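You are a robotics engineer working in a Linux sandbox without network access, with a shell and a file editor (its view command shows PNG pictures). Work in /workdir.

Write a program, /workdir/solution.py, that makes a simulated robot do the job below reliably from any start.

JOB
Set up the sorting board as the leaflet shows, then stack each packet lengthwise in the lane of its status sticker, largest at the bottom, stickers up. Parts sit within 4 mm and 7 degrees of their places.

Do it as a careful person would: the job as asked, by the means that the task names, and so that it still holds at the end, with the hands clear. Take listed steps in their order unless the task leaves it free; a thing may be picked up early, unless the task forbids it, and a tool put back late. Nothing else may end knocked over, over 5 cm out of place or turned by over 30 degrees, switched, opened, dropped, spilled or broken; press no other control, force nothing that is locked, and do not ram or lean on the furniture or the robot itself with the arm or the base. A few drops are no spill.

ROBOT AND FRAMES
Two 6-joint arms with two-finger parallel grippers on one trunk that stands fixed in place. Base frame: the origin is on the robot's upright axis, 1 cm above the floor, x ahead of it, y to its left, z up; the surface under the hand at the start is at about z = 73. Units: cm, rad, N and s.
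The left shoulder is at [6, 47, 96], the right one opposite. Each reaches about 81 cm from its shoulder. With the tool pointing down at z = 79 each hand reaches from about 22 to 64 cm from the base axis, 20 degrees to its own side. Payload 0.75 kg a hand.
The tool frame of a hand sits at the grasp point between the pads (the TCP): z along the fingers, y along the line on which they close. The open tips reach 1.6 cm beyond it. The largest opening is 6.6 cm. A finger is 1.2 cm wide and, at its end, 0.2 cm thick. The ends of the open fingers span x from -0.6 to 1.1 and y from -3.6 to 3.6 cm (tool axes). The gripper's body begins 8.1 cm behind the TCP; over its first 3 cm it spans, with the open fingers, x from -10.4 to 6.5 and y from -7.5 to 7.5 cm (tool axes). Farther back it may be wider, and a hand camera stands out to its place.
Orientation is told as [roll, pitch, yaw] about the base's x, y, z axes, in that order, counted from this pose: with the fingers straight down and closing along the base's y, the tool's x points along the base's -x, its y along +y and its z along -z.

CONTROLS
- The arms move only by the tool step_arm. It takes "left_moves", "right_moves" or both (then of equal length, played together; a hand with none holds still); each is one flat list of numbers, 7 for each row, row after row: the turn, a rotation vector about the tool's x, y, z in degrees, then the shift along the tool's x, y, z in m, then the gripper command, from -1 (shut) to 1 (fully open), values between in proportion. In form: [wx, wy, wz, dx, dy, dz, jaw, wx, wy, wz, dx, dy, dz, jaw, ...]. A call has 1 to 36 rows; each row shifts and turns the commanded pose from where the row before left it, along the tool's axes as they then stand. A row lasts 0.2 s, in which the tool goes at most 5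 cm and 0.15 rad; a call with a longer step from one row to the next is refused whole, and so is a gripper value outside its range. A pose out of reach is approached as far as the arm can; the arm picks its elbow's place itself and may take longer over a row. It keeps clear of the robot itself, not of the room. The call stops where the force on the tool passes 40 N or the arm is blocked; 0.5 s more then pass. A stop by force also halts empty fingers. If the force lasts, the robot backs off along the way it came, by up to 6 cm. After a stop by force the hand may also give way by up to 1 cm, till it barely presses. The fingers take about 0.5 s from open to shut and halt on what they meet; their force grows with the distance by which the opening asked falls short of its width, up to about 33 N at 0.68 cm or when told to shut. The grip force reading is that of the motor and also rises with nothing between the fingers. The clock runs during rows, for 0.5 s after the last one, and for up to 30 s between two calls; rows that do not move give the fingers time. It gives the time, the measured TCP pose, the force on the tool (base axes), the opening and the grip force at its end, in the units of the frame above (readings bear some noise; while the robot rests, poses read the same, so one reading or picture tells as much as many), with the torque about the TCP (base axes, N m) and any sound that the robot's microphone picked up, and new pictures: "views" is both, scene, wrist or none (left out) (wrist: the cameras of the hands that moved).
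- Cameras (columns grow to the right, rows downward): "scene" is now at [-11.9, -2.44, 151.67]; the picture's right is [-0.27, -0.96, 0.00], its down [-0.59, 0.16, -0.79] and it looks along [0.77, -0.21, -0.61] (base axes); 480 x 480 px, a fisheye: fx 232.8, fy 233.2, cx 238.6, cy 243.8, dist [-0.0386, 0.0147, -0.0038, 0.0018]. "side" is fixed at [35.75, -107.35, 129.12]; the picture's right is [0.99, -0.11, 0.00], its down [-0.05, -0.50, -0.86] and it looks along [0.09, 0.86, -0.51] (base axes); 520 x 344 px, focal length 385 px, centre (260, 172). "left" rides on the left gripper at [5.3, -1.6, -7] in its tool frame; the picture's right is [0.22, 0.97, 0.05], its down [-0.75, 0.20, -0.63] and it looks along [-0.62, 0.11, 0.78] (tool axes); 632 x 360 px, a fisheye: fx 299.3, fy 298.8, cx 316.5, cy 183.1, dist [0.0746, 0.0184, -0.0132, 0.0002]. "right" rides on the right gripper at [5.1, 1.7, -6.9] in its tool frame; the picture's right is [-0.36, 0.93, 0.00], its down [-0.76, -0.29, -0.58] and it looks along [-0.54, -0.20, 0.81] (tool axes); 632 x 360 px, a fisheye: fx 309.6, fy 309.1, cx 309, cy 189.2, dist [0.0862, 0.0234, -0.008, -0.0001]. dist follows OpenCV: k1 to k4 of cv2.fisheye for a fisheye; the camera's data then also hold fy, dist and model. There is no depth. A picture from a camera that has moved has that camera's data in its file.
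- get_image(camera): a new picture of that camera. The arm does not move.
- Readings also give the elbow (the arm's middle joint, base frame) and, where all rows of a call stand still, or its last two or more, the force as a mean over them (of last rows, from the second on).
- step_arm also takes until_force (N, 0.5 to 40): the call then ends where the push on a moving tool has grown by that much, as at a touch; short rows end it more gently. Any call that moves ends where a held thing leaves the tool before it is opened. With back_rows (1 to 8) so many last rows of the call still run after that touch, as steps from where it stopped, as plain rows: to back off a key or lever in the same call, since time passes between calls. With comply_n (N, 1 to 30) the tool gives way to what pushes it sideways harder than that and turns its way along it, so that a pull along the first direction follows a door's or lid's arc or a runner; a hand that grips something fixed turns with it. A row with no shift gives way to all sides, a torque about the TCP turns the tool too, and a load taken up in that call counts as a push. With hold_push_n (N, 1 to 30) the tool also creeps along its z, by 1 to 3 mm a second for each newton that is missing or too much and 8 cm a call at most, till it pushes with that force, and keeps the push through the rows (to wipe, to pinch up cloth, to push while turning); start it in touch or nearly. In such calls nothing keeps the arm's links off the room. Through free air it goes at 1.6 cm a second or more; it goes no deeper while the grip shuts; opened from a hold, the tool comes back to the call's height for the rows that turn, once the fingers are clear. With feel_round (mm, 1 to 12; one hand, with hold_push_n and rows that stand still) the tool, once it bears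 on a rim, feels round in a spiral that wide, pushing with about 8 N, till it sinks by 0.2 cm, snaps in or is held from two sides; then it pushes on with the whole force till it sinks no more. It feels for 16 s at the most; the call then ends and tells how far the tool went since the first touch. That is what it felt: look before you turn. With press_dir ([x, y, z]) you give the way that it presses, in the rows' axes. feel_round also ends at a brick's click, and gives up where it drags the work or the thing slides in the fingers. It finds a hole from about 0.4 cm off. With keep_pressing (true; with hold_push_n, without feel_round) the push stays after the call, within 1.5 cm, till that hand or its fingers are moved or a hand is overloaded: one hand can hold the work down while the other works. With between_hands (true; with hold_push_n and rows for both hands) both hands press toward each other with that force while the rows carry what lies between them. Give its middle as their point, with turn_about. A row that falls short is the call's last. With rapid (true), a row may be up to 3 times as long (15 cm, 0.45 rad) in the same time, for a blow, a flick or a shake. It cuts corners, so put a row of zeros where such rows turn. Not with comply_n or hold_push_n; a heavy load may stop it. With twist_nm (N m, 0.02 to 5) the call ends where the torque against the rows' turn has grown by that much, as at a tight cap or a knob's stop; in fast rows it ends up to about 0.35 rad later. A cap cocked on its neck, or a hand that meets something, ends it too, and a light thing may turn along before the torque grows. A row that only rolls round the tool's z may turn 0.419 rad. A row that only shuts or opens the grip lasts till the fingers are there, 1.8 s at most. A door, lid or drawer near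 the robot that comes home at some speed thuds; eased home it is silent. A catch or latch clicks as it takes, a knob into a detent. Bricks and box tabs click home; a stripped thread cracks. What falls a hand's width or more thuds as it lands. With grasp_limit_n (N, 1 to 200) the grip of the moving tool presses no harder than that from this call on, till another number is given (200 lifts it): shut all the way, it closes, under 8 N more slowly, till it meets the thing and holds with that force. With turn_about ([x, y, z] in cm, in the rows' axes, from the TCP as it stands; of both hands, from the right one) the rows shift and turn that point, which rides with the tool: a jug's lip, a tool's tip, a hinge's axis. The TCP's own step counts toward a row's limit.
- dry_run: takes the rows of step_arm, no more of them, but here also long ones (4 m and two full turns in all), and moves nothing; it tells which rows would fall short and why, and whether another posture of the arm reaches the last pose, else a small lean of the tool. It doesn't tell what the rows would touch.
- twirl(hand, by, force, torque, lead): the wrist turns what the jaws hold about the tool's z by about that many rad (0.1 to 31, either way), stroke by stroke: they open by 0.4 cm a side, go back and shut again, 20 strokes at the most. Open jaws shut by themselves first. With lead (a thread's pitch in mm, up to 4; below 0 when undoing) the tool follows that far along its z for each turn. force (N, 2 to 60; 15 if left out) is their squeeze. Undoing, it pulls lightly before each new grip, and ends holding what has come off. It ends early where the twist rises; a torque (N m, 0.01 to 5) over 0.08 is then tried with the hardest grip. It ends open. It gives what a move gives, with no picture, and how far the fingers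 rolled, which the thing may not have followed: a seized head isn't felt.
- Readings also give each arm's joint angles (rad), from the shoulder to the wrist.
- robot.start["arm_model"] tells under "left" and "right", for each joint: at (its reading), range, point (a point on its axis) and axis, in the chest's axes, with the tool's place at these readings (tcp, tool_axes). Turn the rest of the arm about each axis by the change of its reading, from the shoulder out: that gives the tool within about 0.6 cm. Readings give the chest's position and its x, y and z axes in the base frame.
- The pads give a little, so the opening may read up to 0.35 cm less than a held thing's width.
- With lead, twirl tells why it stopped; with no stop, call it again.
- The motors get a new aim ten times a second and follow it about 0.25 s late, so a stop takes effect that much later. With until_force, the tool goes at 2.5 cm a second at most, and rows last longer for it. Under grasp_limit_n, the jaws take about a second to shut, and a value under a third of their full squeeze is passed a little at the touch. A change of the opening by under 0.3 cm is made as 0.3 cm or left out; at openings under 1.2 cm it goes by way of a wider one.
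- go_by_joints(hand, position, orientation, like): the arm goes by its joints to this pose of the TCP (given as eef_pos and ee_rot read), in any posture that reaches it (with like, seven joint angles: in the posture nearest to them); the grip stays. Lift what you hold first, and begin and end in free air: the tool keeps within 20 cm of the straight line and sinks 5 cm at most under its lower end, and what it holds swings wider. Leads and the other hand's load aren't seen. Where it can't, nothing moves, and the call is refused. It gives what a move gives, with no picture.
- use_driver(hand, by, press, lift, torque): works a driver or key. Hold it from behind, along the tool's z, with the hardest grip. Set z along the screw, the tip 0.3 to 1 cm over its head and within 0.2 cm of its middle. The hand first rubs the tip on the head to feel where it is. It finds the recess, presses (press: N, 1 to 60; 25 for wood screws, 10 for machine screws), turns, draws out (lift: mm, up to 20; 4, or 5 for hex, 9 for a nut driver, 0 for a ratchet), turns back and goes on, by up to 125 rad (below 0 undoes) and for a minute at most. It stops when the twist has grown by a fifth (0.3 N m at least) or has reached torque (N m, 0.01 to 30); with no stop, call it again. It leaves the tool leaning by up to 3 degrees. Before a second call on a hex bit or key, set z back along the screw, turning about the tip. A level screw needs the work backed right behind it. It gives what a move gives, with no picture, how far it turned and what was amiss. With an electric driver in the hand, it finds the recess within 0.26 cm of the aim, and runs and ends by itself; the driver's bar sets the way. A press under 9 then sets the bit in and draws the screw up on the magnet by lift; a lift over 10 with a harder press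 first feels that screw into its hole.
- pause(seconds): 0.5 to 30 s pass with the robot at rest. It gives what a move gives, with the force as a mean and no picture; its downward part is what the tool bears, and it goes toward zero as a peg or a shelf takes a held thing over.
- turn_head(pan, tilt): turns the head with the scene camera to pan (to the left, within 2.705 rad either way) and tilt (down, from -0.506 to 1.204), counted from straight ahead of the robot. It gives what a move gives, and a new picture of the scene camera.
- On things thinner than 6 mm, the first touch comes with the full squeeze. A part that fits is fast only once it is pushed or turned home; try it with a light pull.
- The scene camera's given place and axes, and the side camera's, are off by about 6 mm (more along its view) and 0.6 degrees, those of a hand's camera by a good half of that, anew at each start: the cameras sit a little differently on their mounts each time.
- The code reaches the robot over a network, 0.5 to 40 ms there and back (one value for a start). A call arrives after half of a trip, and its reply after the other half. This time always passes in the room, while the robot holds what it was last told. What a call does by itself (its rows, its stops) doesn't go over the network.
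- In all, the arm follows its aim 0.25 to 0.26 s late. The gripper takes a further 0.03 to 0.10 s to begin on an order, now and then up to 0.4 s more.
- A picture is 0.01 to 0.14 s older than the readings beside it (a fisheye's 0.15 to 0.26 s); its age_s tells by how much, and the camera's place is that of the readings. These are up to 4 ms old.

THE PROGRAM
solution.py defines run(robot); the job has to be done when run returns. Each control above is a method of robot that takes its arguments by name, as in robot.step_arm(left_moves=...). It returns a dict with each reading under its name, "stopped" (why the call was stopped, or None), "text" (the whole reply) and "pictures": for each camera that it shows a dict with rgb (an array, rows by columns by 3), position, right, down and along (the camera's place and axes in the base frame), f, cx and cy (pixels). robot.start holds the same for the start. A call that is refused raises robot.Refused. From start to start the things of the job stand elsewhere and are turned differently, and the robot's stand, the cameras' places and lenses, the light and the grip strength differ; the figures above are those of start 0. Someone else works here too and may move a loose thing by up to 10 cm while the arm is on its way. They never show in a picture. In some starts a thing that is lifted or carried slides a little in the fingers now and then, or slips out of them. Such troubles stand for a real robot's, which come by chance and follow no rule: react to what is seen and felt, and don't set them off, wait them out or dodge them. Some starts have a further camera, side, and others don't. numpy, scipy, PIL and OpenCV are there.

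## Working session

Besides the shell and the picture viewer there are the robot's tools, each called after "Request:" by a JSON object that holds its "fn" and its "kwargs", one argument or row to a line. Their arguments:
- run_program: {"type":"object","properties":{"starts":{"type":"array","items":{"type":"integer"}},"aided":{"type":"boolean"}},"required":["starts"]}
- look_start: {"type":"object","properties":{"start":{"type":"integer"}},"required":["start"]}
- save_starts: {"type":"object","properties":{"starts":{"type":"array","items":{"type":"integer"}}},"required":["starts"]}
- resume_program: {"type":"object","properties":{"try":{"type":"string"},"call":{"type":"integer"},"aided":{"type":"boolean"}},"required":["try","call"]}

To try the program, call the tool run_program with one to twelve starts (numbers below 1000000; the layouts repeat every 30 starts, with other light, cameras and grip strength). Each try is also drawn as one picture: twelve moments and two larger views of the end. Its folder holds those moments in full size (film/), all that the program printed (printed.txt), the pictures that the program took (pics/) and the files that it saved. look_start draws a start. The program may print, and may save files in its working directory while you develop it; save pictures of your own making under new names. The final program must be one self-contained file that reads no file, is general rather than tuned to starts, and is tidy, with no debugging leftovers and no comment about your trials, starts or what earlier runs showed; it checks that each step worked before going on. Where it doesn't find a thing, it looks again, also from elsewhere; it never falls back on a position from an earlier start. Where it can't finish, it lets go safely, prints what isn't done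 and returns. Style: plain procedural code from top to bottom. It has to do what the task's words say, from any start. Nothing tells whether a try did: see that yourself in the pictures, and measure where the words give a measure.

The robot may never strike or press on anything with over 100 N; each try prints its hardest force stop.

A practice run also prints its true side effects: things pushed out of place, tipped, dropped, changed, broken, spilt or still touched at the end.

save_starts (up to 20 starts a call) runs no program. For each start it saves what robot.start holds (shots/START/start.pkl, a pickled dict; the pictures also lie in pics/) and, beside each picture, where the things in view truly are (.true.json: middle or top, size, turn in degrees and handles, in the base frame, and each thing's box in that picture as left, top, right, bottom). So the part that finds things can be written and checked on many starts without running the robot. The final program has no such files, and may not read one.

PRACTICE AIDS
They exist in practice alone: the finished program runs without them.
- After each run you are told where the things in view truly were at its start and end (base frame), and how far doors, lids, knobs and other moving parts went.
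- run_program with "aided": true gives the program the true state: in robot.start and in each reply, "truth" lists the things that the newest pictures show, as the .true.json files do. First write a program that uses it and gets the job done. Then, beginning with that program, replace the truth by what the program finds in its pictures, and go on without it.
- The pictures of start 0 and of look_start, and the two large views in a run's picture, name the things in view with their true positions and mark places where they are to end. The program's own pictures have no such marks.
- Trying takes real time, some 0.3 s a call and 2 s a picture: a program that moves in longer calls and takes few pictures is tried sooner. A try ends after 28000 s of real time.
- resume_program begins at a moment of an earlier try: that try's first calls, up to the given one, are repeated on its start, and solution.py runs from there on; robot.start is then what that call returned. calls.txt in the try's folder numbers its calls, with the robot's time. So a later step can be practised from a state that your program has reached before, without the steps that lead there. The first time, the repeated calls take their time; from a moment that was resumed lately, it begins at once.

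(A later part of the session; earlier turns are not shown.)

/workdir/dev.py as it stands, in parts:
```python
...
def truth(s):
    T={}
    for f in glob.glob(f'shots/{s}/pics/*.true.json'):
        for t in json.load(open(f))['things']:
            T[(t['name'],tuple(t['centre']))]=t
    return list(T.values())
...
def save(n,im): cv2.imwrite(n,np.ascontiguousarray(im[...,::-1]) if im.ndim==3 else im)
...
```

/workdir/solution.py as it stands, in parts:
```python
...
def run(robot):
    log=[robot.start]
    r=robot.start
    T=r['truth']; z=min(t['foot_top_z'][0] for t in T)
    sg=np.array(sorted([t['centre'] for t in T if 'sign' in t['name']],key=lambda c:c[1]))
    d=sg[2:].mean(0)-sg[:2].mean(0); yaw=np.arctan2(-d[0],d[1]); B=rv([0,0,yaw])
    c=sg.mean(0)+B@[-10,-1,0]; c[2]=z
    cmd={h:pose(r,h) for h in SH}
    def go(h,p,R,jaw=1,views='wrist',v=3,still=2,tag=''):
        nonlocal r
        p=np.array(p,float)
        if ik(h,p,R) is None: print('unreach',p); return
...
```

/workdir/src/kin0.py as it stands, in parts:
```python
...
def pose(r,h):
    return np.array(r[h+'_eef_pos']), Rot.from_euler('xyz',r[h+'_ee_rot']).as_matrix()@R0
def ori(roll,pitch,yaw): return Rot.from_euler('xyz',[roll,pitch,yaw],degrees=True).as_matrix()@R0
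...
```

View /workdir/v/a.png

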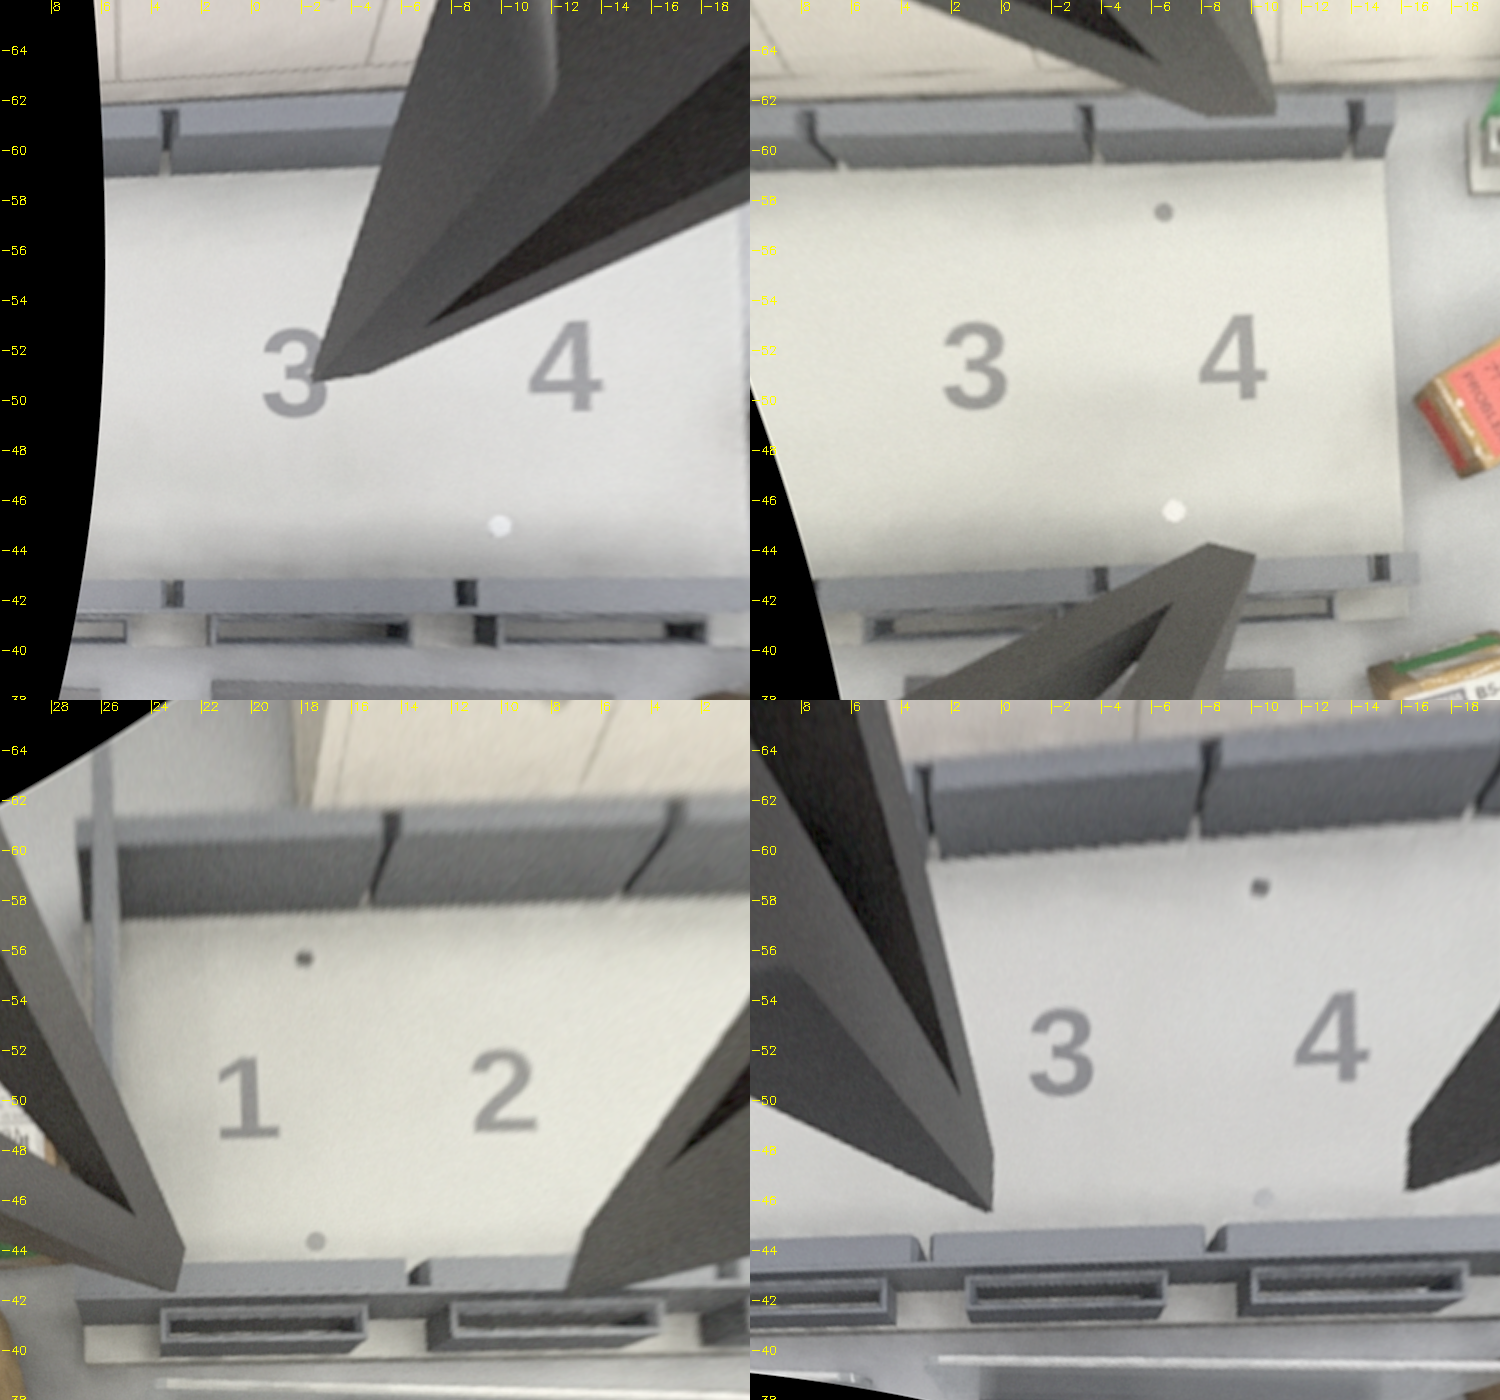

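```bash
cd /workdir; fc-list 2>/dev/null | head; find / -iname "*.ttf" 2>/dev/null | head; cat > src/10_geometry.py <<'E'
"""Sets up the sorting board (dividers, signs) and stacks the packets in their lanes.

Lengths are in cm, angles in rad, poses are 4 x 4 matrices in the base frame.
"""
import itertools

import cv2
import numpy as np
from scipy.spatial.transform import Rotation

X, Y, Z = np.eye(3)
DEG = np.pi / 180
CORNERS = np.array(list(itertools.product((-0.5, 0.5), repeat=3)))


# ---------------------------------------------------------------- geometry

def turn(vector):
    return cv2.Rodrigues(np.asarray(vector, float))[0]


def turn_of(matrix):
    return Rotation.from_matrix(matrix[:3, :3]).as_rotvec()


def pose(place=(0, 0, 0), axes=None):
    T = np.eye(4)
    T[:3, 3] = place
    if axes is not None:
        T[:3, :3] = axes
    return T


def inverse(T):
    return pose(-T[:3, :3].T @ T[:3, 3], T[:3, :3].T)


def apply(T, points):
    return np.asarray(points, float) @ T[:3, :3].T + T[:3, 3]


def shifted(T, shift):
    return pose(shift) @ T


def twisted(T, twist):
    """T shifted by twist[:3] and turned about its own origin by twist[3:]."""
    return pose(T[:3, 3] + twist[:3], turn(twist[3:6]) @ T[:3, :3])


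def twist_between(A, B):
    return np.r_[B[:3, 3] - A[:3, 3], turn_of(B[:3, :3] @ A[:3, :3].T)]


def unit(v):
    return v / (np.linalg.norm(v, axis=-1, keepdims=True) + 1e-12)


def heading(T):
    return np.arctan2(T[1, 0], T[0, 0])


def block(x0, x1, y0, y1, z0, z1):
    """A box as (pose of its middle, size)."""
    low, high = np.array([x0, y0, z0], float), np.array([x1, y1, z1], float)
    return pose((low + high) / 2), np.abs(high - low)


def placed(boxes, T, scale):
    return [(T @ pose(B[:3, 3] * scale, B[:3, :3]), size * scale) for B, size in boxes]


def hidden(eye, points, boxes, margin=-0.02):
    """Which points have one of the boxes between themselves and the eye."""
    out = np.zeros(len(points), bool)
    for T, size in boxes:
        start = (eye - T[:3, 3]) @ T[:3, :3]
        ray = (points - eye) @ T[:3, :3]
        ray[np.abs(ray) < 1e-9] = 1e-9
        half = np.sign(ray) * (size / 2 + margin)
        enter, leave = ((-half - start) / ray).max(1), ((half - start) / ray).min(1)
        out |= (enter < leave) & (enter < 1) & (leave > 0)
    return out


# ---------------------------------------------------------------- cameras

def make_view(picture):
    axes = np.array([picture["right"], picture["down"], picture["along"]], float).T
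    rgb = np.ascontiguousarray(picture["rgb"], np.uint8)
    return {"T": pose(picture["position"], Rotation.from_matrix(axes).as_matrix()),
            "focal": np.array([picture["f"], picture.get("fy", picture["f"])], float),
            "centre": np.array([picture["cx"], picture["cy"]], float) - 0.5,
            "lens": np.r_[np.asarray(picture["dist"], float)[::-1], 1.0],
            "rgb": rgb.astype(np.float32), "free": np.ones(rgb.shape[:2], np.uint8), "slopes": {}}


def project(view, points):
    q = (points - view["T"][:3, 3]) @ view["T"][:3, :3]
    radius = np.hypot(q[..., 0], q[..., 1]) + 1e-9
    angle = np.minimum(np.arctan2(radius, q[..., 2]), 1.45)
    stretch = angle * np.polyval(view["lens"], angle ** 2) / radius
    return view["centre"] + view["focal"] * q[..., :2] * stretch[..., None]


def rays(view, pixels):
    q = (np.asarray(pixels, float) - view["centre"]) / view["focal"]
    radius = np.linalg.norm(q, axis=-1, keepdims=True) + 1e-9
    angle = radius
    for _ in range(8):
        angle = radius / np.polyval(view["lens"], angle ** 2)
    return np.concatenate([q / radius * np.sin(angle), np.cos(angle)], -1) @ view["T"][:3, :3].T


def on_level(view, pixels, height):
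    ray, eye = rays(view, pixels), view["T"][:3, 3]
    return eye + ray * ((height - eye[2]) / np.minimum(ray[..., 2:], -0.02))


def sample(image, pixels, how=cv2.INTER_LINEAR):
    flat = np.asarray(pixels, np.float32).reshape(-1, 2)
    grid = np.resize(flat, (len(flat) // 512 + 1, 512, 2))
    values = cv2.remap(image, grid, None, how)
    return values.reshape((-1,) + image.shape[2:])[:len(flat)].reshape(pixels.shape[:-1] + image.shape[2:])


def in_sight(view, pixels, border=3):
    rows, columns = view["free"].shape
    inside = (pixels >= border).all(-1) & (pixels < np.array([columns, rows]) - border - 1).all(-1)
    return inside & (sample(view["free"], pixels, cv2.INTER_NEAREST) > 0)


E
cat > src/20_edges.py <<'E'
# ---------------------------------------------------------------- fitting edge models to pictures
# An edge model has one row for each sample: place (3), direction of the edge (3) and the
# direction toward its brighter side (3; zeros where that is not known).

def line(a, b, brighter=(0, 0, 0), step=0.35):
    a, b = np.array(a, float), np.array(b, float)
    count = max(1, round(np.linalg.norm(b - a) / step))
    share = (np.arange(count)[:, None] + 0.5) / count
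    return np.c_[a + share * (b - a), np.tile(np.r_[unit(b - a), brighter], (count, 1))]


def slopes(view, blur):
    """Colour gradients of a picture relative to its local brightness: [d/du rgb], [d/dv rgb]."""
    if blur not in view["slopes"]:
        soft = cv2.GaussianBlur(view["rgb"], (0, 0), blur)
        level = cv2.GaussianBlur(view["rgb"].mean(2), (0, 0), 2 * blur + 1)[..., None] + 25
        gain = np.float32(np.hypot(blur, 1.0) / 8) / level
        view["slopes"][blur] = [cv2.Sobel(soft, -1, 1, 0) * gain, cv2.Sobel(soft, -1, 0, 1) * gain]
    return view["slopes"][blur]


def strength(gradient, polarity):
    """How much colour gradients across an edge look like that edge."""
    return np.where(polarity == 0, np.sqrt((gradient ** 2).mean(-1)), gradient.mean(-1) * polarity)


def edges_in_view(view, edges, T, scale, own, others):
    """The visible samples: indices, places, pixels, normals in the picture and polarities."""
    points, eye = apply(T, edges[:, :3] * scale), view["T"][:3, 3]
    index = np.flatnonzero(in_sight(view, project(view, points)))
    index = index[~hidden(eye, points[index], placed(own, T, scale))]
    index = index[~hidden(eye, points[index], others, 0.15)]
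    points = points[index]
    pixels = project(view, points)
    along = unit(project(view, points + 0.02 * edges[index, 3:6] @ T[:3, :3].T) - pixels)
    normal = along[:, ::-1] * [1, -1]
    toward = project(view, points + 0.02 * edges[index, 6:9] @ T[:3, :3].T) - pixels
    return index, points, pixels, normal, np.sign(np.round((toward * normal).sum(1), 6))


def flow(view, points, origin, modes):
    """Pixel motion of points for each mode (shift, turn about the origin, growth)."""
    arm = (points - origin)[:, None]
    motion = modes[:, :3] + np.cross(modes[:, 3:6], arm) + modes[:, 6:] * arm
    return (project(view, points[:, None] + 0.001 * motion) - project(view, points)[:, None]) / 0.001


def edge_candidates(view, pixels, normal, polarity, reach):
    """Offsets along the normals, and strengths, of the edges near each sample."""
    steps = np.arange(-reach - 2.0, reach + 2.1)
    path = pixels[:, None] + steps[:, None] * normal[:, None]
    side = (normal[:, ::-1] * [1, -1])[:, None]
    profile = sum(sample(view["rgb"], path + s * side) for s in (-1.3, 0, 1.3)) / 3
    free = in_sight(view, path, 1)
    slope = strength((profile[:, 2:] - profile[:, :-2]) / 2, polarity[:, None])
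    before, peak, after = slope[:, :-2], slope[:, 1:-1], slope[:, 2:]
    level = (profile[:, 4:] + profile[:, :-4]).mean(2) / 2 + 25
    power = np.where((peak > before) & (peak >= after) & (peak > 0) & free[:, 4:] & free[:, :-4], peak / level, 0)
    offset = steps[2:-2] + np.clip(0.5 * (after - before) / np.maximum(2 * peak - before - after, 1e-6), -1, 1)
    return offset, power


def search_edges(views, edges, T, scale, modes, own, others, centre):
    """The mix of modes that lays the model best on the pictures' edges, by a narrowing search."""
    random = np.random.default_rng(0)
    seen = []
    for view in views:
        _, points, pixels, normal, polarity = edges_in_view(view, edges, T, scale, own, others)
        some = random.permutation(len(points))[:220]
        if len(some) >= 8:
            seen.append((view, pixels[some], normal[some].astype(np.float32), polarity[some].astype(np.float32),
                         flow(view, points[some], T[:3, 3], modes)))
    if not seen:
        return centre
    motion = np.concatenate([s[4] for s in seen])
    metric = np.einsum("nmk,nlk->ml", motion, motion) / len(motion)
    spread = np.sqrt(np.trace(metric))
    mixes = np.r_[centre[None], 1.2 * random.normal(size=(2500 if spread > 12 else 900, len(modes)))]
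    for blur in [b for b in (6, 4, 2.5, 1.5) if b < max(spread / 2, 2)] + [0.8]:
        score = np.zeros(len(mixes))
        for view, pixels, normal, polarity, motion in seen:
            where = pixels + np.tensordot(mixes - centre, motion, (1, 1))
            du, dv = (sample(s, where) for s in slopes(view, blur))
            power = strength(du * normal[:, :1] + dv * normal[:, 1:], polarity)
            score += np.where(in_sight(view, where), power / (np.abs(power) + 0.08), 0.15).sum(1)
        score = score / sum(len(s[1]) for s in seen) - 0.002 * (mixes ** 2).sum(1)
        best = mixes[np.argsort(-score)[:20]]
        stride = np.linalg.cholesky(np.linalg.inv(metric / (0.6 * blur) ** 2 + 6 * np.eye(len(modes))))
        mixes = np.r_[best, np.repeat(best, 25, 0) + random.normal(size=(500, len(modes))) @ stride.T]
    return best[0]


def fit_edges(views, edges, T, scale, modes, own=(), others=(), search=True):
    """Fits a model that may move by a mix of modes (each row is one standard deviation)."""
    modes = np.pad(modes, ((0, 0), (0, 7 - modes.shape[1])))
    mix = np.zeros(len(modes))
    if search:
        mix = search_edges(views, edges, T, scale, modes, own, others, mix)
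    fit = {"T": T, "scale": scale, "support": 0.0, "count": 0, "information": np.zeros((7, 7)), "mix": mix}
    for reach, widths in ((6, (2.5, 2, 1.5)), (4, (1.5, 1.2, 1.0)), (3, (0.9, 0.8))):
        now, size = twisted(T, mix @ modes), scale * (1 + mix @ modes[:, 6])
        parts = []
        for view in views:
            _, points, pixels, normal, polarity = edges_in_view(view, edges, now, size, own, others)
            if len(points):
                motion = np.einsum("nmk,nk->nm", flow(view, points, now[:3, 3], np.eye(7)), normal)
                parts.append((motion,) + edge_candidates(view, pixels, normal, polarity, reach))
        if sum(len(p[0]) for p in parts) < 8:
            return fit
        motion, offset, power = (np.concatenate(p) for p in zip(*parts))
        rate, trust, base = motion @ modes.T, power ** 2 / (power ** 2 + 0.04 ** 2), mix
        rows = np.arange(len(rate))
        for width in widths:
            miss = offset - (rate @ (mix - base))[:, None]
            weight = trust * np.exp(-0.5 * (miss / width) ** 2)
            pick = (weight * (power + 0.05) ** 0.5).argmax(1)
            miss, weight = miss[rows, pick], weight[rows, pick]
            mix = mix + np.linalg.solve((rate.T * weight) @ rate + np.eye(len(mix)), (rate.T * weight) @ miss - mix)
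    return {"T": twisted(T, mix @ modes), "scale": scale * (1 + mix @ modes[:, 6]), "support": weight.mean(),
            "count": len(weight), "information": (motion.T * weight) @ motion, "mix": mix}


def modes_about(pivot, origin, twists):
    """Twists about a pivot, told as twists about another origin."""
    return np.c_[twists[:, :3] + np.cross(twists[:, 3:6], origin - pivot), twists[:, 3:]]


E
cat > lib.py <<'E'
import glob as _g
for _f in sorted(_g.glob('/workdir/src/[0-9]*.py')): exec(compile(open(_f).read(),_f,'exec'))
from dev import truth,start,save,grid
import pickle,json,glob,time
np.set_printoptions(precision=3,suppress=True,linewidth=170)
def draw(view,items,s=2,flip=True,gamma=0.7,label=None):
    im=(255*(view['rgb']/255)**gamma).astype(np.uint8); im[view['free']==0]//=np.array([1,2,2],np.uint8)
    im=cv2.resize(im,None,fx=s,fy=s,interpolation=cv2.INTER_CUBIC)
    for px,col in items:
        for u in (px+.5)*s-.5:
            u=np.round(u).astype(int)
            if 0<=u[0]<im.shape[1] and 0<=u[1]<im.shape[0]: im[u[1]:u[1]+1+(s>1),u[0]:u[0]+1+(s>1)]=col
    im=np.ascontiguousarray(im[::-1,::-1]) if flip else im
    if label: cv2.putText(im,label,(5,18),0,0.55,(255,255,0),2)
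    return im
def plane(view,T,x0,x1,y0,y1,res,scale=1):
    a,b=np.meshgrid(np.arange(x1,x0,-res),np.arange(y1,y0,-res),indexing='ij')
    px=project(view,apply(T,np.stack([a,b,a*0],-1)*scale))
    return sample(view['rgb'],px,cv2.INTER_CUBIC),in_sight(view,px)
E
cat > m1.py <<'E'
from lib import *
# finger masks from data, first digit outlines
M={}
for s in (1,5,14):
    L=pickle.load(open(f'runs/005_start{s}/log.pkl','rb'))
    for h in ('left','right'):
        st=np.array([r['pictures'][h]['rgb'].max(2) for r in L if r.get('tag') in('board','rack') and h in r['pictures']])
        m=np.percentile(st,80,axis=0); 
        M[s,h]=1-cv2.dilate((m<85).astype(np.uint8),np.ones((7,7)))
pickle.dump(M,open('masks.pkl','wb'))
L=pickle.load(open(f'runs/005_start5/log.pkl','rb'))
D=[]
for i,c,sc,yw in ((77,(50.1,20.2),1.02,2),(77,(50.4,9.85),1.02,2),(78,(51.4,1.0),1.035,2),(78,(51.7,-9.3),1.035,2)):
    v=make_view(L[i]['pictures']['left'])
    im,_=plane(v,pose((*c,75.2),turn(Z*yw*DEG)),-2.5,2.5,-2.5,2.5,0.02,sc); g=cv2.GaussianBlur(im.mean(2),(0,0),2)
    m=(g<(np.percentile(g,5)+np.median(g))/2).astype(np.uint8)
    cs,_=cv2.findContours(m,cv2.RETR_LIST,cv2.CHAIN_APPROX_NONE)
    D.append([2.5-cv2.approxPolyDP(k,2.5,True)[:,0,::-1]*.02 for k in cs if len(k)>40]); print([len(k) for k in D[-1]])
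pickle.dump(D,open('digits.pkl','wb'))
E
python3 m1.py
cat > bm.py <<'E'
from lib import *
PAR=dict(xi=7.8,xo=9.1,h=2.0,sw=0.2,ye=21.4,wh=5.0,wt=0.3,wx=9.1,pf=-11.0,hx=-10.0,hl=3.7,hw=0.7,hh=1.2,hi=0.2,tw=0.35,t=0.5,wy=20,yl=21.4,
 **{f'd{a}{i}':0. for a in 'xy' for i in range(4)})
def model(p,D):
    globals().update(p)
    E=[];own=[]
    L=lambda a,b,br=(0,0,0),n=10: E.append(line(a,b,br,np.linalg.norm(np.subtract(a,b))/n))
    for i,y in enumerate((15,5,-5,-15)):
        for poly in D[i]:
            P=np.c_[poly+[p[f'dx{i}'],y+p[f'dy{i}']],np.zeros(len(poly))]
            for a,b in zip(P,np.roll(P,-1,0)): E.append(line(a,b,np.cross(b-a,Z),0.3))
    for s in (1,-1):
        for k,(a,b) in enumerate(((20,10),(10,0),(0,-10),(-10,-20))):
            own.append(block(s*xi,s*xo,a-sw,b+sw,0,h))
            L((s*xi,a-.7,0),(s*xi,b+.7,0),(-s,0,-1),20)
            L((s*xi,a-.7,h),(s*xi,b+.7,h),(0,0,0),20)
            L((s*xo,a-.7,h),(s*xo,b+.7,h),(0,0,0),20)
            for e in (1,-1):
                L((s*(xi+.15),b+e*tw,h),(s*(xi+.85),b+e*tw,h),(0,e,0),3)
                L((s*xi,b+e*sw,0.6),(s*xi,b+e*sw,1.4),(0,e,0),3)
        own.append(block(s*xi,s*xo,-20-sw,-ye,0,h))
        L((s*(xi+.1),-ye,h),(s*(xo-.1),-ye,h),n=3); L((s*xi,-ye,.2),(s*xi,-ye,h-.2),n=4); L((s*xo,-ye,.2),(s*xo,-ye,h-.2),n=4)
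        own.append(block(s*xi,s*xo,20,yl,0,h))
        L((s*(xi+.1),yl,h),(s*(xo-.1),yl,h),n=3); L((s*xi,yl,.2),(s*xi,yl,h-.2),n=4); L((s*xo,yl,.2),(s*xo,yl,h-.2),n=4)
        for e in (1,-1): L((s*wx,wy+e*wt,h+.3),(s*wx,wy+e*wt,wh-.3),n=5)
    own.append(block(-wx,wx,wy-wt,wy+wt,0,wh))
    L((-7,wy-wt,0),(7,wy-wt,0),(0,-1,-1),30);L((-8,wy-wt,wh),(8,wy-wt,wh),n=25);L((-8,wy+wt,wh),(8,wy+wt,wh),n=25)
    L((-7,-ye,0),(7,-ye,0),n=25)
    own.append(block(pf,xo,-ye,yl,-t,0))
    L((pf,-21,0),(pf,21,0),(1,0,1),50); L((pf,-21,-t),(pf,21,-t),(-1,0,-1),50)
    for y in (15,5,-5,-15):
        own.append(block(hx-hw,hx+hw,y-hl,y+hl,0,hh))
        L((hx-hw,y-3.3,0),(hx-hw,y+3.3,0),(-1,0,-1),14)
        L((hx-hw,y-3.3,hh),(hx-hw,y+3.3,hh),(0,0,0),14)
        for e in (1,-1):
            L((hx+e*(hw-hi),y-3.1,hh),(hx+e*(hw-hi),y+3.1,hh),(e,0,0),14)
            L((hx-.3,y+e*(hl-hi),hh),(hx+.3,y+e*(hl-hi),hh),(0,e,0),2)
            L((hx-.5,y+e*hl,0),(hx+.5,y+e*hl,0),(0,e,-1),3)
            L((hx-hw,y+e*hl,0.1),(hx-hw,y+e*hl,hh-.1),(0,0,0),3)
    for y in (10,0,-10): L((-xo,y-1,0),(-xo,y+1,0),(-1,0,-1),5)
    return np.concatenate(E),own
E
cat > m2.py <<'E'
from bm import *
D=pickle.load(open('digits.pkl','rb')); M=pickle.load(open('masks.pkl','rb'))
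E,own=model(PAR,D); print(len(E))
out=[];ims=[]
for s,k in ((5,1.034),(1,.96),(14,.955)):
    L=pickle.load(open(f'runs/005_start{s}/log.pkl','rb'))
    T=truth(s); z=min(t['foot_top_z'][0] for t in T)
    sg=np.array(sorted([t['centre'] for t in T if 'sign' in t['name']],key=lambda c:c[1]))
    d=sg[2:].mean(0)-sg[:2].mean(0); yaw=np.arctan2(-d[0],d[1]); c=sg.mean(0)+turn(Z*yaw)@[-9,0,0]; c[2]=z+.5
    v=make_view(L[4]['pictures']['scene'])
    f=fit_edges([v],E,pose(c,turn(Z*yaw)),k,np.diag([2,2,0,0,0,.03,0.02])[[0,1,5,6]],own); B=f['T']; print(s,B[:3,3],heading(B),f['scale'],f['support'])
    for i,r in enumerate(L):
        if r.get('tag')=='board':
            h=r['cmd'][0]; v=make_view(r['pictures'][h]); v['free']=M[s,h]; t0=time.time()
            md=modes_about(np.array(r[h+'_eef_pos']),B[:3,3],np.diag([.7,.7,.7,.05,.05,.05]))
            f=fit_edges([v],E,B,k,md,own); f=fit_edges([v],E,f['T'],k,md*.3,own)
            print('%d:%.2f'%(i,f['support']),end=' '); v['slopes']={}
            out.append(dict(s=s,i=i,h=h,v=v,T=f['T'],k=k,B=B,sup=f['support'],r={a:b for a,b in r.items() if a!='pictures'}))
            if s==5 and i in (24,77): ims.append(draw(v,[(edges_in_view(v,E,f['T'],k,own,())[2],(255,0,0))]))
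    print(time.time()-t0)
pickle.dump(out,open('fits.pkl','wb')); save('v/a.png',grid(ims,1))
E
python3 m2.py
```

```text
[18]
[26]
[40]
[6, 19]
1348
5 [52.476  5.076 75.2  ] -0.000840991666555972 1.0586740253332183 0.5363134738572696
9:0.56 10:0.49 11:0.54 12:0.53 13:0.52 14:0.50 15:0.49 16:0.65 17:0.52 18:0.52 19:0.61 20:0.49 21:0.57 22:0.52 23:0.49 24:0.53 25:0.42 71:0.53 72:0.54 73:0.49 74:0.40 75:0.44 76:0.47 77:0.51 78:0.50 79:0.57 80:0.61 81:0.53 82:0.54 83:0.57 84:0.47 85:0.62 86:0.47 87:0.57 0.21487116813659668
1 [54.709 -2.644 74.4  ] -0.02300377528114689 0.9720602488055974 0.4976443412003561
9:0.57 10:0.59 11:0.59 12:0.50 13:0.40 14:0.60 15:0.64 16:0.68 17:0.52 18:0.46 19:0.56 20:0.60 21:0.47 22:0.51 23:0.57 24:0.50 25:0.59 71:0.53 72:0.31 73:0.53 74:0.49 75:0.53 76:0.56 77:0.42 78:0.57 79:0.50 80:0.55 81:0.33 82:0.42 83:0.47 84:0.59 85:0.58 86:0.59 87:0.45 0.21458745002746582
14 [56.925 -1.546 73.9  ] 0.04298908167772138 0.9601262503957193 0.4350946194746938
9:0.57 10:0.52 11:0.45 12:0.62 13:0.57 14:0.48 15:0.62 16:0.58 17:0.50 18:0.53 19:0.55 20:0.59 21:0.55 22:0.49 23:0.56 24:0.53 25:0.58 71:0.53 72:0.53 73:0.57 74:0.45 75:0.53 76:0.56 77:0.58 78:0.56 79:0.57 80:0.58 81:0.52 82:0.49 83:0.53 84:0.57 85:0.50 86:0.50 87:0.53 0.20967411994934082
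```

View /workdir/v/a.png

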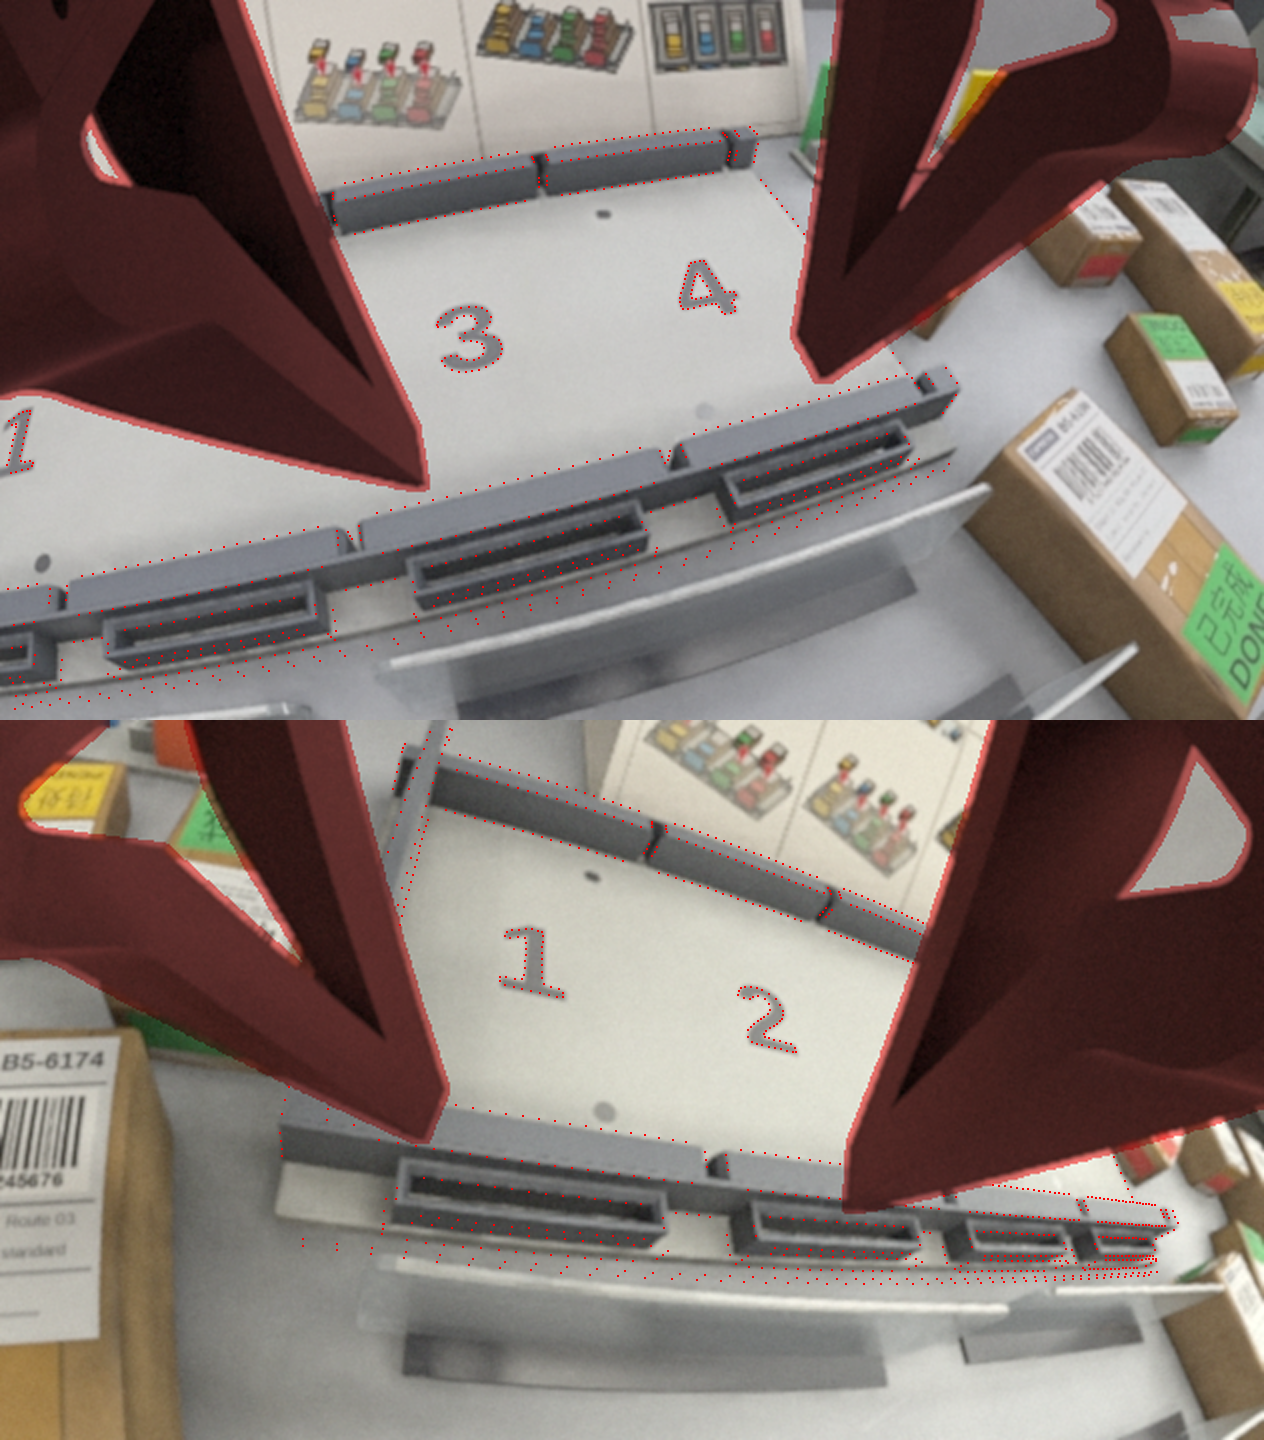

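```bash
cd /workdir; cat > m3.py <<'E'
from bm import *
import os,sys
D=pickle.load(open('digits.pkl','rb')); F=pickle.load(open('fits.pkl','rb'))
p=dict(PAR,xo=8.95,hx=-9.5,hw=.6,pf=-10.35,t=.3,wy=20.15,wt=.25,h=1.95,wx=8.95)
if os.path.exists('par.pkl'): p=pickle.load(open('par.pkl','rb'))
names=list(p)
for it,wd in enumerate((3,2.5,2,2,1.5,1.5,1.2,1,1,.8)):
    E,own=model(p,D); dE=np.array([(model({**p,n:p[n]+1e-4},D)[0][:,:3]-E[:,:3])/1e-4 for n in names])
    H=np.eye(len(names))*5; g=np.zeros(len(names)); keep=[]; sup=[]; rms=[]
    for f in F:
        v=f['v']; idx,P,px,nr,pol=edges_in_view(v,E,f['T'],f['k'],own,())
        off,pw=edge_candidates(v,px,nr,pol,6); w=pw**2/(pw**2+.04**2)*np.exp(-.5*(off/wd)**2); pk=(w*(pw+.05)**.5).argmax(1); r=np.arange(len(pk)); off=off[r,pk]; w=w[r,pk]
        A=np.einsum('nmk,nk->nm',flow(v,P,f['T'][:3,3],np.eye(7)[:6]),nr)
        Bm=np.einsum('nk,mnk->nm',A[:,:3],dE[:,idx]@f['T'][:3,:3].T*f['k'])
        Haa=np.linalg.inv((A.T*w)@A+np.eye(6)); Hab=(A.T*w)@Bm; ga=(A.T*w)@off
        H+=(Bm.T*w)@Bm-Hab.T@Haa@Hab; g+=(Bm.T*w)@off-Hab.T@Haa@ga; keep.append((Haa,Hab,ga)); sup.append(w.mean()); rms.append((w*off**2).sum()/w.sum()); f['sup']=w.mean()
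    d=np.linalg.solve(H,g)
    for n,x in zip(names,d): p[n]+=x
    for f,(Haa,Hab,ga) in zip(F,keep): f['T']=twisted(f['T'],Haa@(ga-Hab@d))
    if it in (3,6):
        E,own=model(p,D)
        for f in F:
            md=modes_about(np.array(f['r'][f['h']+'_eef_pos']),f['B'][:3,3],np.diag([.7,.7,.7,.05,.05,.05]))
            c=[fit_edges([f['v']],E,T,f['k'],md*a,own) for T,a in ((f['T'],.3),(f['B'],1))]; f['T']=max(c,key=lambda x:x['support'])['T']; f['v']['slopes']={}
print(np.mean(sup),np.sort(sup)[:6],np.sqrt(np.mean(rms)))
print({n:round(float(x),3) for n,x in p.items()})
pickle.dump(p,open('par.pkl','wb')); pickle.dump(F,open('fits.pkl','wb'))
def med(T,*a,sel=lambda f:True):
    st=[]
    for f in F:
        if f['sup']<.5 or not sel(f): continue
        im,ok=plane(f['v'],f['T']@pose(T[:3,3]*f['k'],T[:3,:3]),*a,f['k']); im=im.mean(2); im[~ok]=np.nan
        if ok.mean()>.97: st.append(im/np.nanpercentile(im,90))
    return np.nanmean(st,0)
def eye(f): return apply(inverse(f['T']),f['v']['T'][:3,3])
ims=[];D=[]
for y in (15,5,-5,-15):
    g=med(pose((0,y,0)),-2.5,2.5,-2.5,2.5,.0125,sel=lambda f:np.linalg.norm(eye(f)-[0,y,0])<27); ims.append(np.clip(g*220,0,255).astype(np.uint8))
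    m=(g<(np.percentile(g,3)+np.median(g))/2).astype(np.uint8)
    cs,_=cv2.findContours(m,cv2.RETR_LIST,cv2.CHAIN_APPROX_NONE)
    D.append([2.5-cv2.approxPolyDP(k,3.0,True)[:,0,::-1]*.0125 for k in cs if len(k)>60]); print([len(k) for k in D[-1]])
pickle.dump(D,open('digits.pkl','wb'))
for n in names:
    if n[0]=='d': p[n]=0.
pickle.dump(p,open('par.pkl','wb'))
E
python3 m3.py; python3 m3.py
```

```text
0.6659785046122505 [0.482 0.495 0.498 0.513 0.541 0.541] 0.3926472228475641
{'xi': 7.998, 'xo': 9.204, 'h': 2.138, 'sw': 0.188, 'ye': 21.445, 'wh': 4.577, 'wt': 0.264, 'wx': 8.958, 'pf': -10.541, 'hx': -9.623, 'hl': 3.634, 'hw': 0.572, 'hh': 1.044, 'hi': 0.288, 'tw': 0.367, 't': -0.397, 'wy': 20.244, 'yl': 21.483, 'dx0': -0.037, 'dx1': -0.036, 'dx2': 0.088, 'dx3': 0.057, 'dy0': -0.012, 'dy1': -0.035, 'dy2': 0.017, 'dy3': -0.042}
[22]
[34]
[49]
[7, 20]
0.682865940816202 [0.491 0.499 0.507 0.515 0.528 0.529] 0.3805322210196257
{'xi': 7.988, 'xo': 9.191, 'h': 2.166, 'sw': 0.187, 'ye': 21.446, 'wh': 4.313, 'wt': 0.289, 'wx': 8.722, 'pf': -10.524, 'hx': -9.668, 'hl': 3.628, 'hw': 0.567, 'hh': 1.137, 'hi': 0.32, 'tw': 0.376, 't': -0.399, 'wy': 20.292, 'yl': 21.465, 'dx0': 0.0, 'dx1': 0.0, 'dx2': 0.0, 'dx3': 0.0, 'dy0': 0.0, 'dy1': 0.0, 'dy2': 0.0, 'dy3': 0.0}
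[22]
[34]
[47]
[9, 21]
```

```bash
cd /workdir; cat > m4.py <<'E'
from bm import *
import warnings; warnings.simplefilter('ignore')
F=[f for f in pickle.load(open('fits.pkl','rb')) if f['sup']>.6]
def eye(f): return apply(inverse(f['T']),f['v']['T'][:3,3])/f['k']
def med(Ts,a,sel,label,gain=1):
    st=[]
    for T in Ts:
      for f in F:
        if not sel(eye(f)-apply(T,[(a[0]+a[1])/2,(a[2]+a[3])/2,0])): continue
        im,ok=plane(f['v'],f['T']@pose(T[:3,3]*f['k'],T[:3,:3]),*a,f['k']); im=im.mean(2); im[~ok]=np.nan
        if ok.mean()>.7: st.append(im/np.nanmean(im))
    g=np.nanmean(st,0); g=np.nan_to_num((g-np.nanmin(g))/(np.nanpercentile(g,99)-np.nanmin(g))); im=np.repeat(np.clip(g**.7*255*gain,0,255).astype(np.uint8)[...,None],3,2)
    stp=1 if a[4]>.015 else .5
    for x in np.arange(np.ceil(a[0]),a[1],stp): cv2.putText(im,'-%g'%x,(0,int((a[1]-x)/a[4])+4),0,0.4,(255,0,0),1)
    for y in np.arange(np.ceil(a[2]),a[3],stp): cv2.putText(im,'|%g'%y,(int((a[3]-y)/a[4])-2,10),0,0.4,(255,0,0),1)
    cv2.putText(im,label+' n=%d'%len(st),(40,im.shape[0]-5),0,.5,(0,200,0),2)
    return im
FR=np.array([Z,Y,-X]).T; SD=np.array([Z,-X,-Y]).T
n=np.linalg.norm
ims=[med([pose((0,y,z)) for y in (15,5,-5,-15)],(-11.2,-8.5,-4.2,4.2,.011),lambda e:n(e)<25 and e[2]/n(e)>.75,'holder top %g'%z) for z in (1.0,1.2,1.4,0)]
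ims+=[med([pose((x,y,0),FR) for y in (15,5,-5,-15)],(-1,2.4,-5,5,.013),lambda e:n(e)<25 and e[0]/n(e)<-.4,'front %g'%x) for x in (-10.2,-10.55)]
ims+=[med([pose((0,y,2.17)) for y in (10,0,-10)],(7,10,-4.2,4.2,.011),lambda e:n(e)<27 and e[2]/n(e)>.6,'slot top')]
ims+=[med([pose((7.99,y,0),FR) for y in (10,0,-10)],(-.4,2.6,-4.2,4.2,.011),lambda e:n(e)<28 and abs(e[1])<5,'slot face')]
ims+=[med([pose((0,20,0),SD)],(-1,6.5,-11,11,.029),lambda e:e[1]/n(e)<-.4,'wall face')]
ims+=[med([pose((0,20,z),turn(-Z*np.pi/2))],(-3,3,-11,11,.029),lambda e:n(e)<30,'wall top %g'%z) for z in (5,)]
save('v/a.png',grid(ims,2))
E
python3 m4.py
```

```text
(no output)
```

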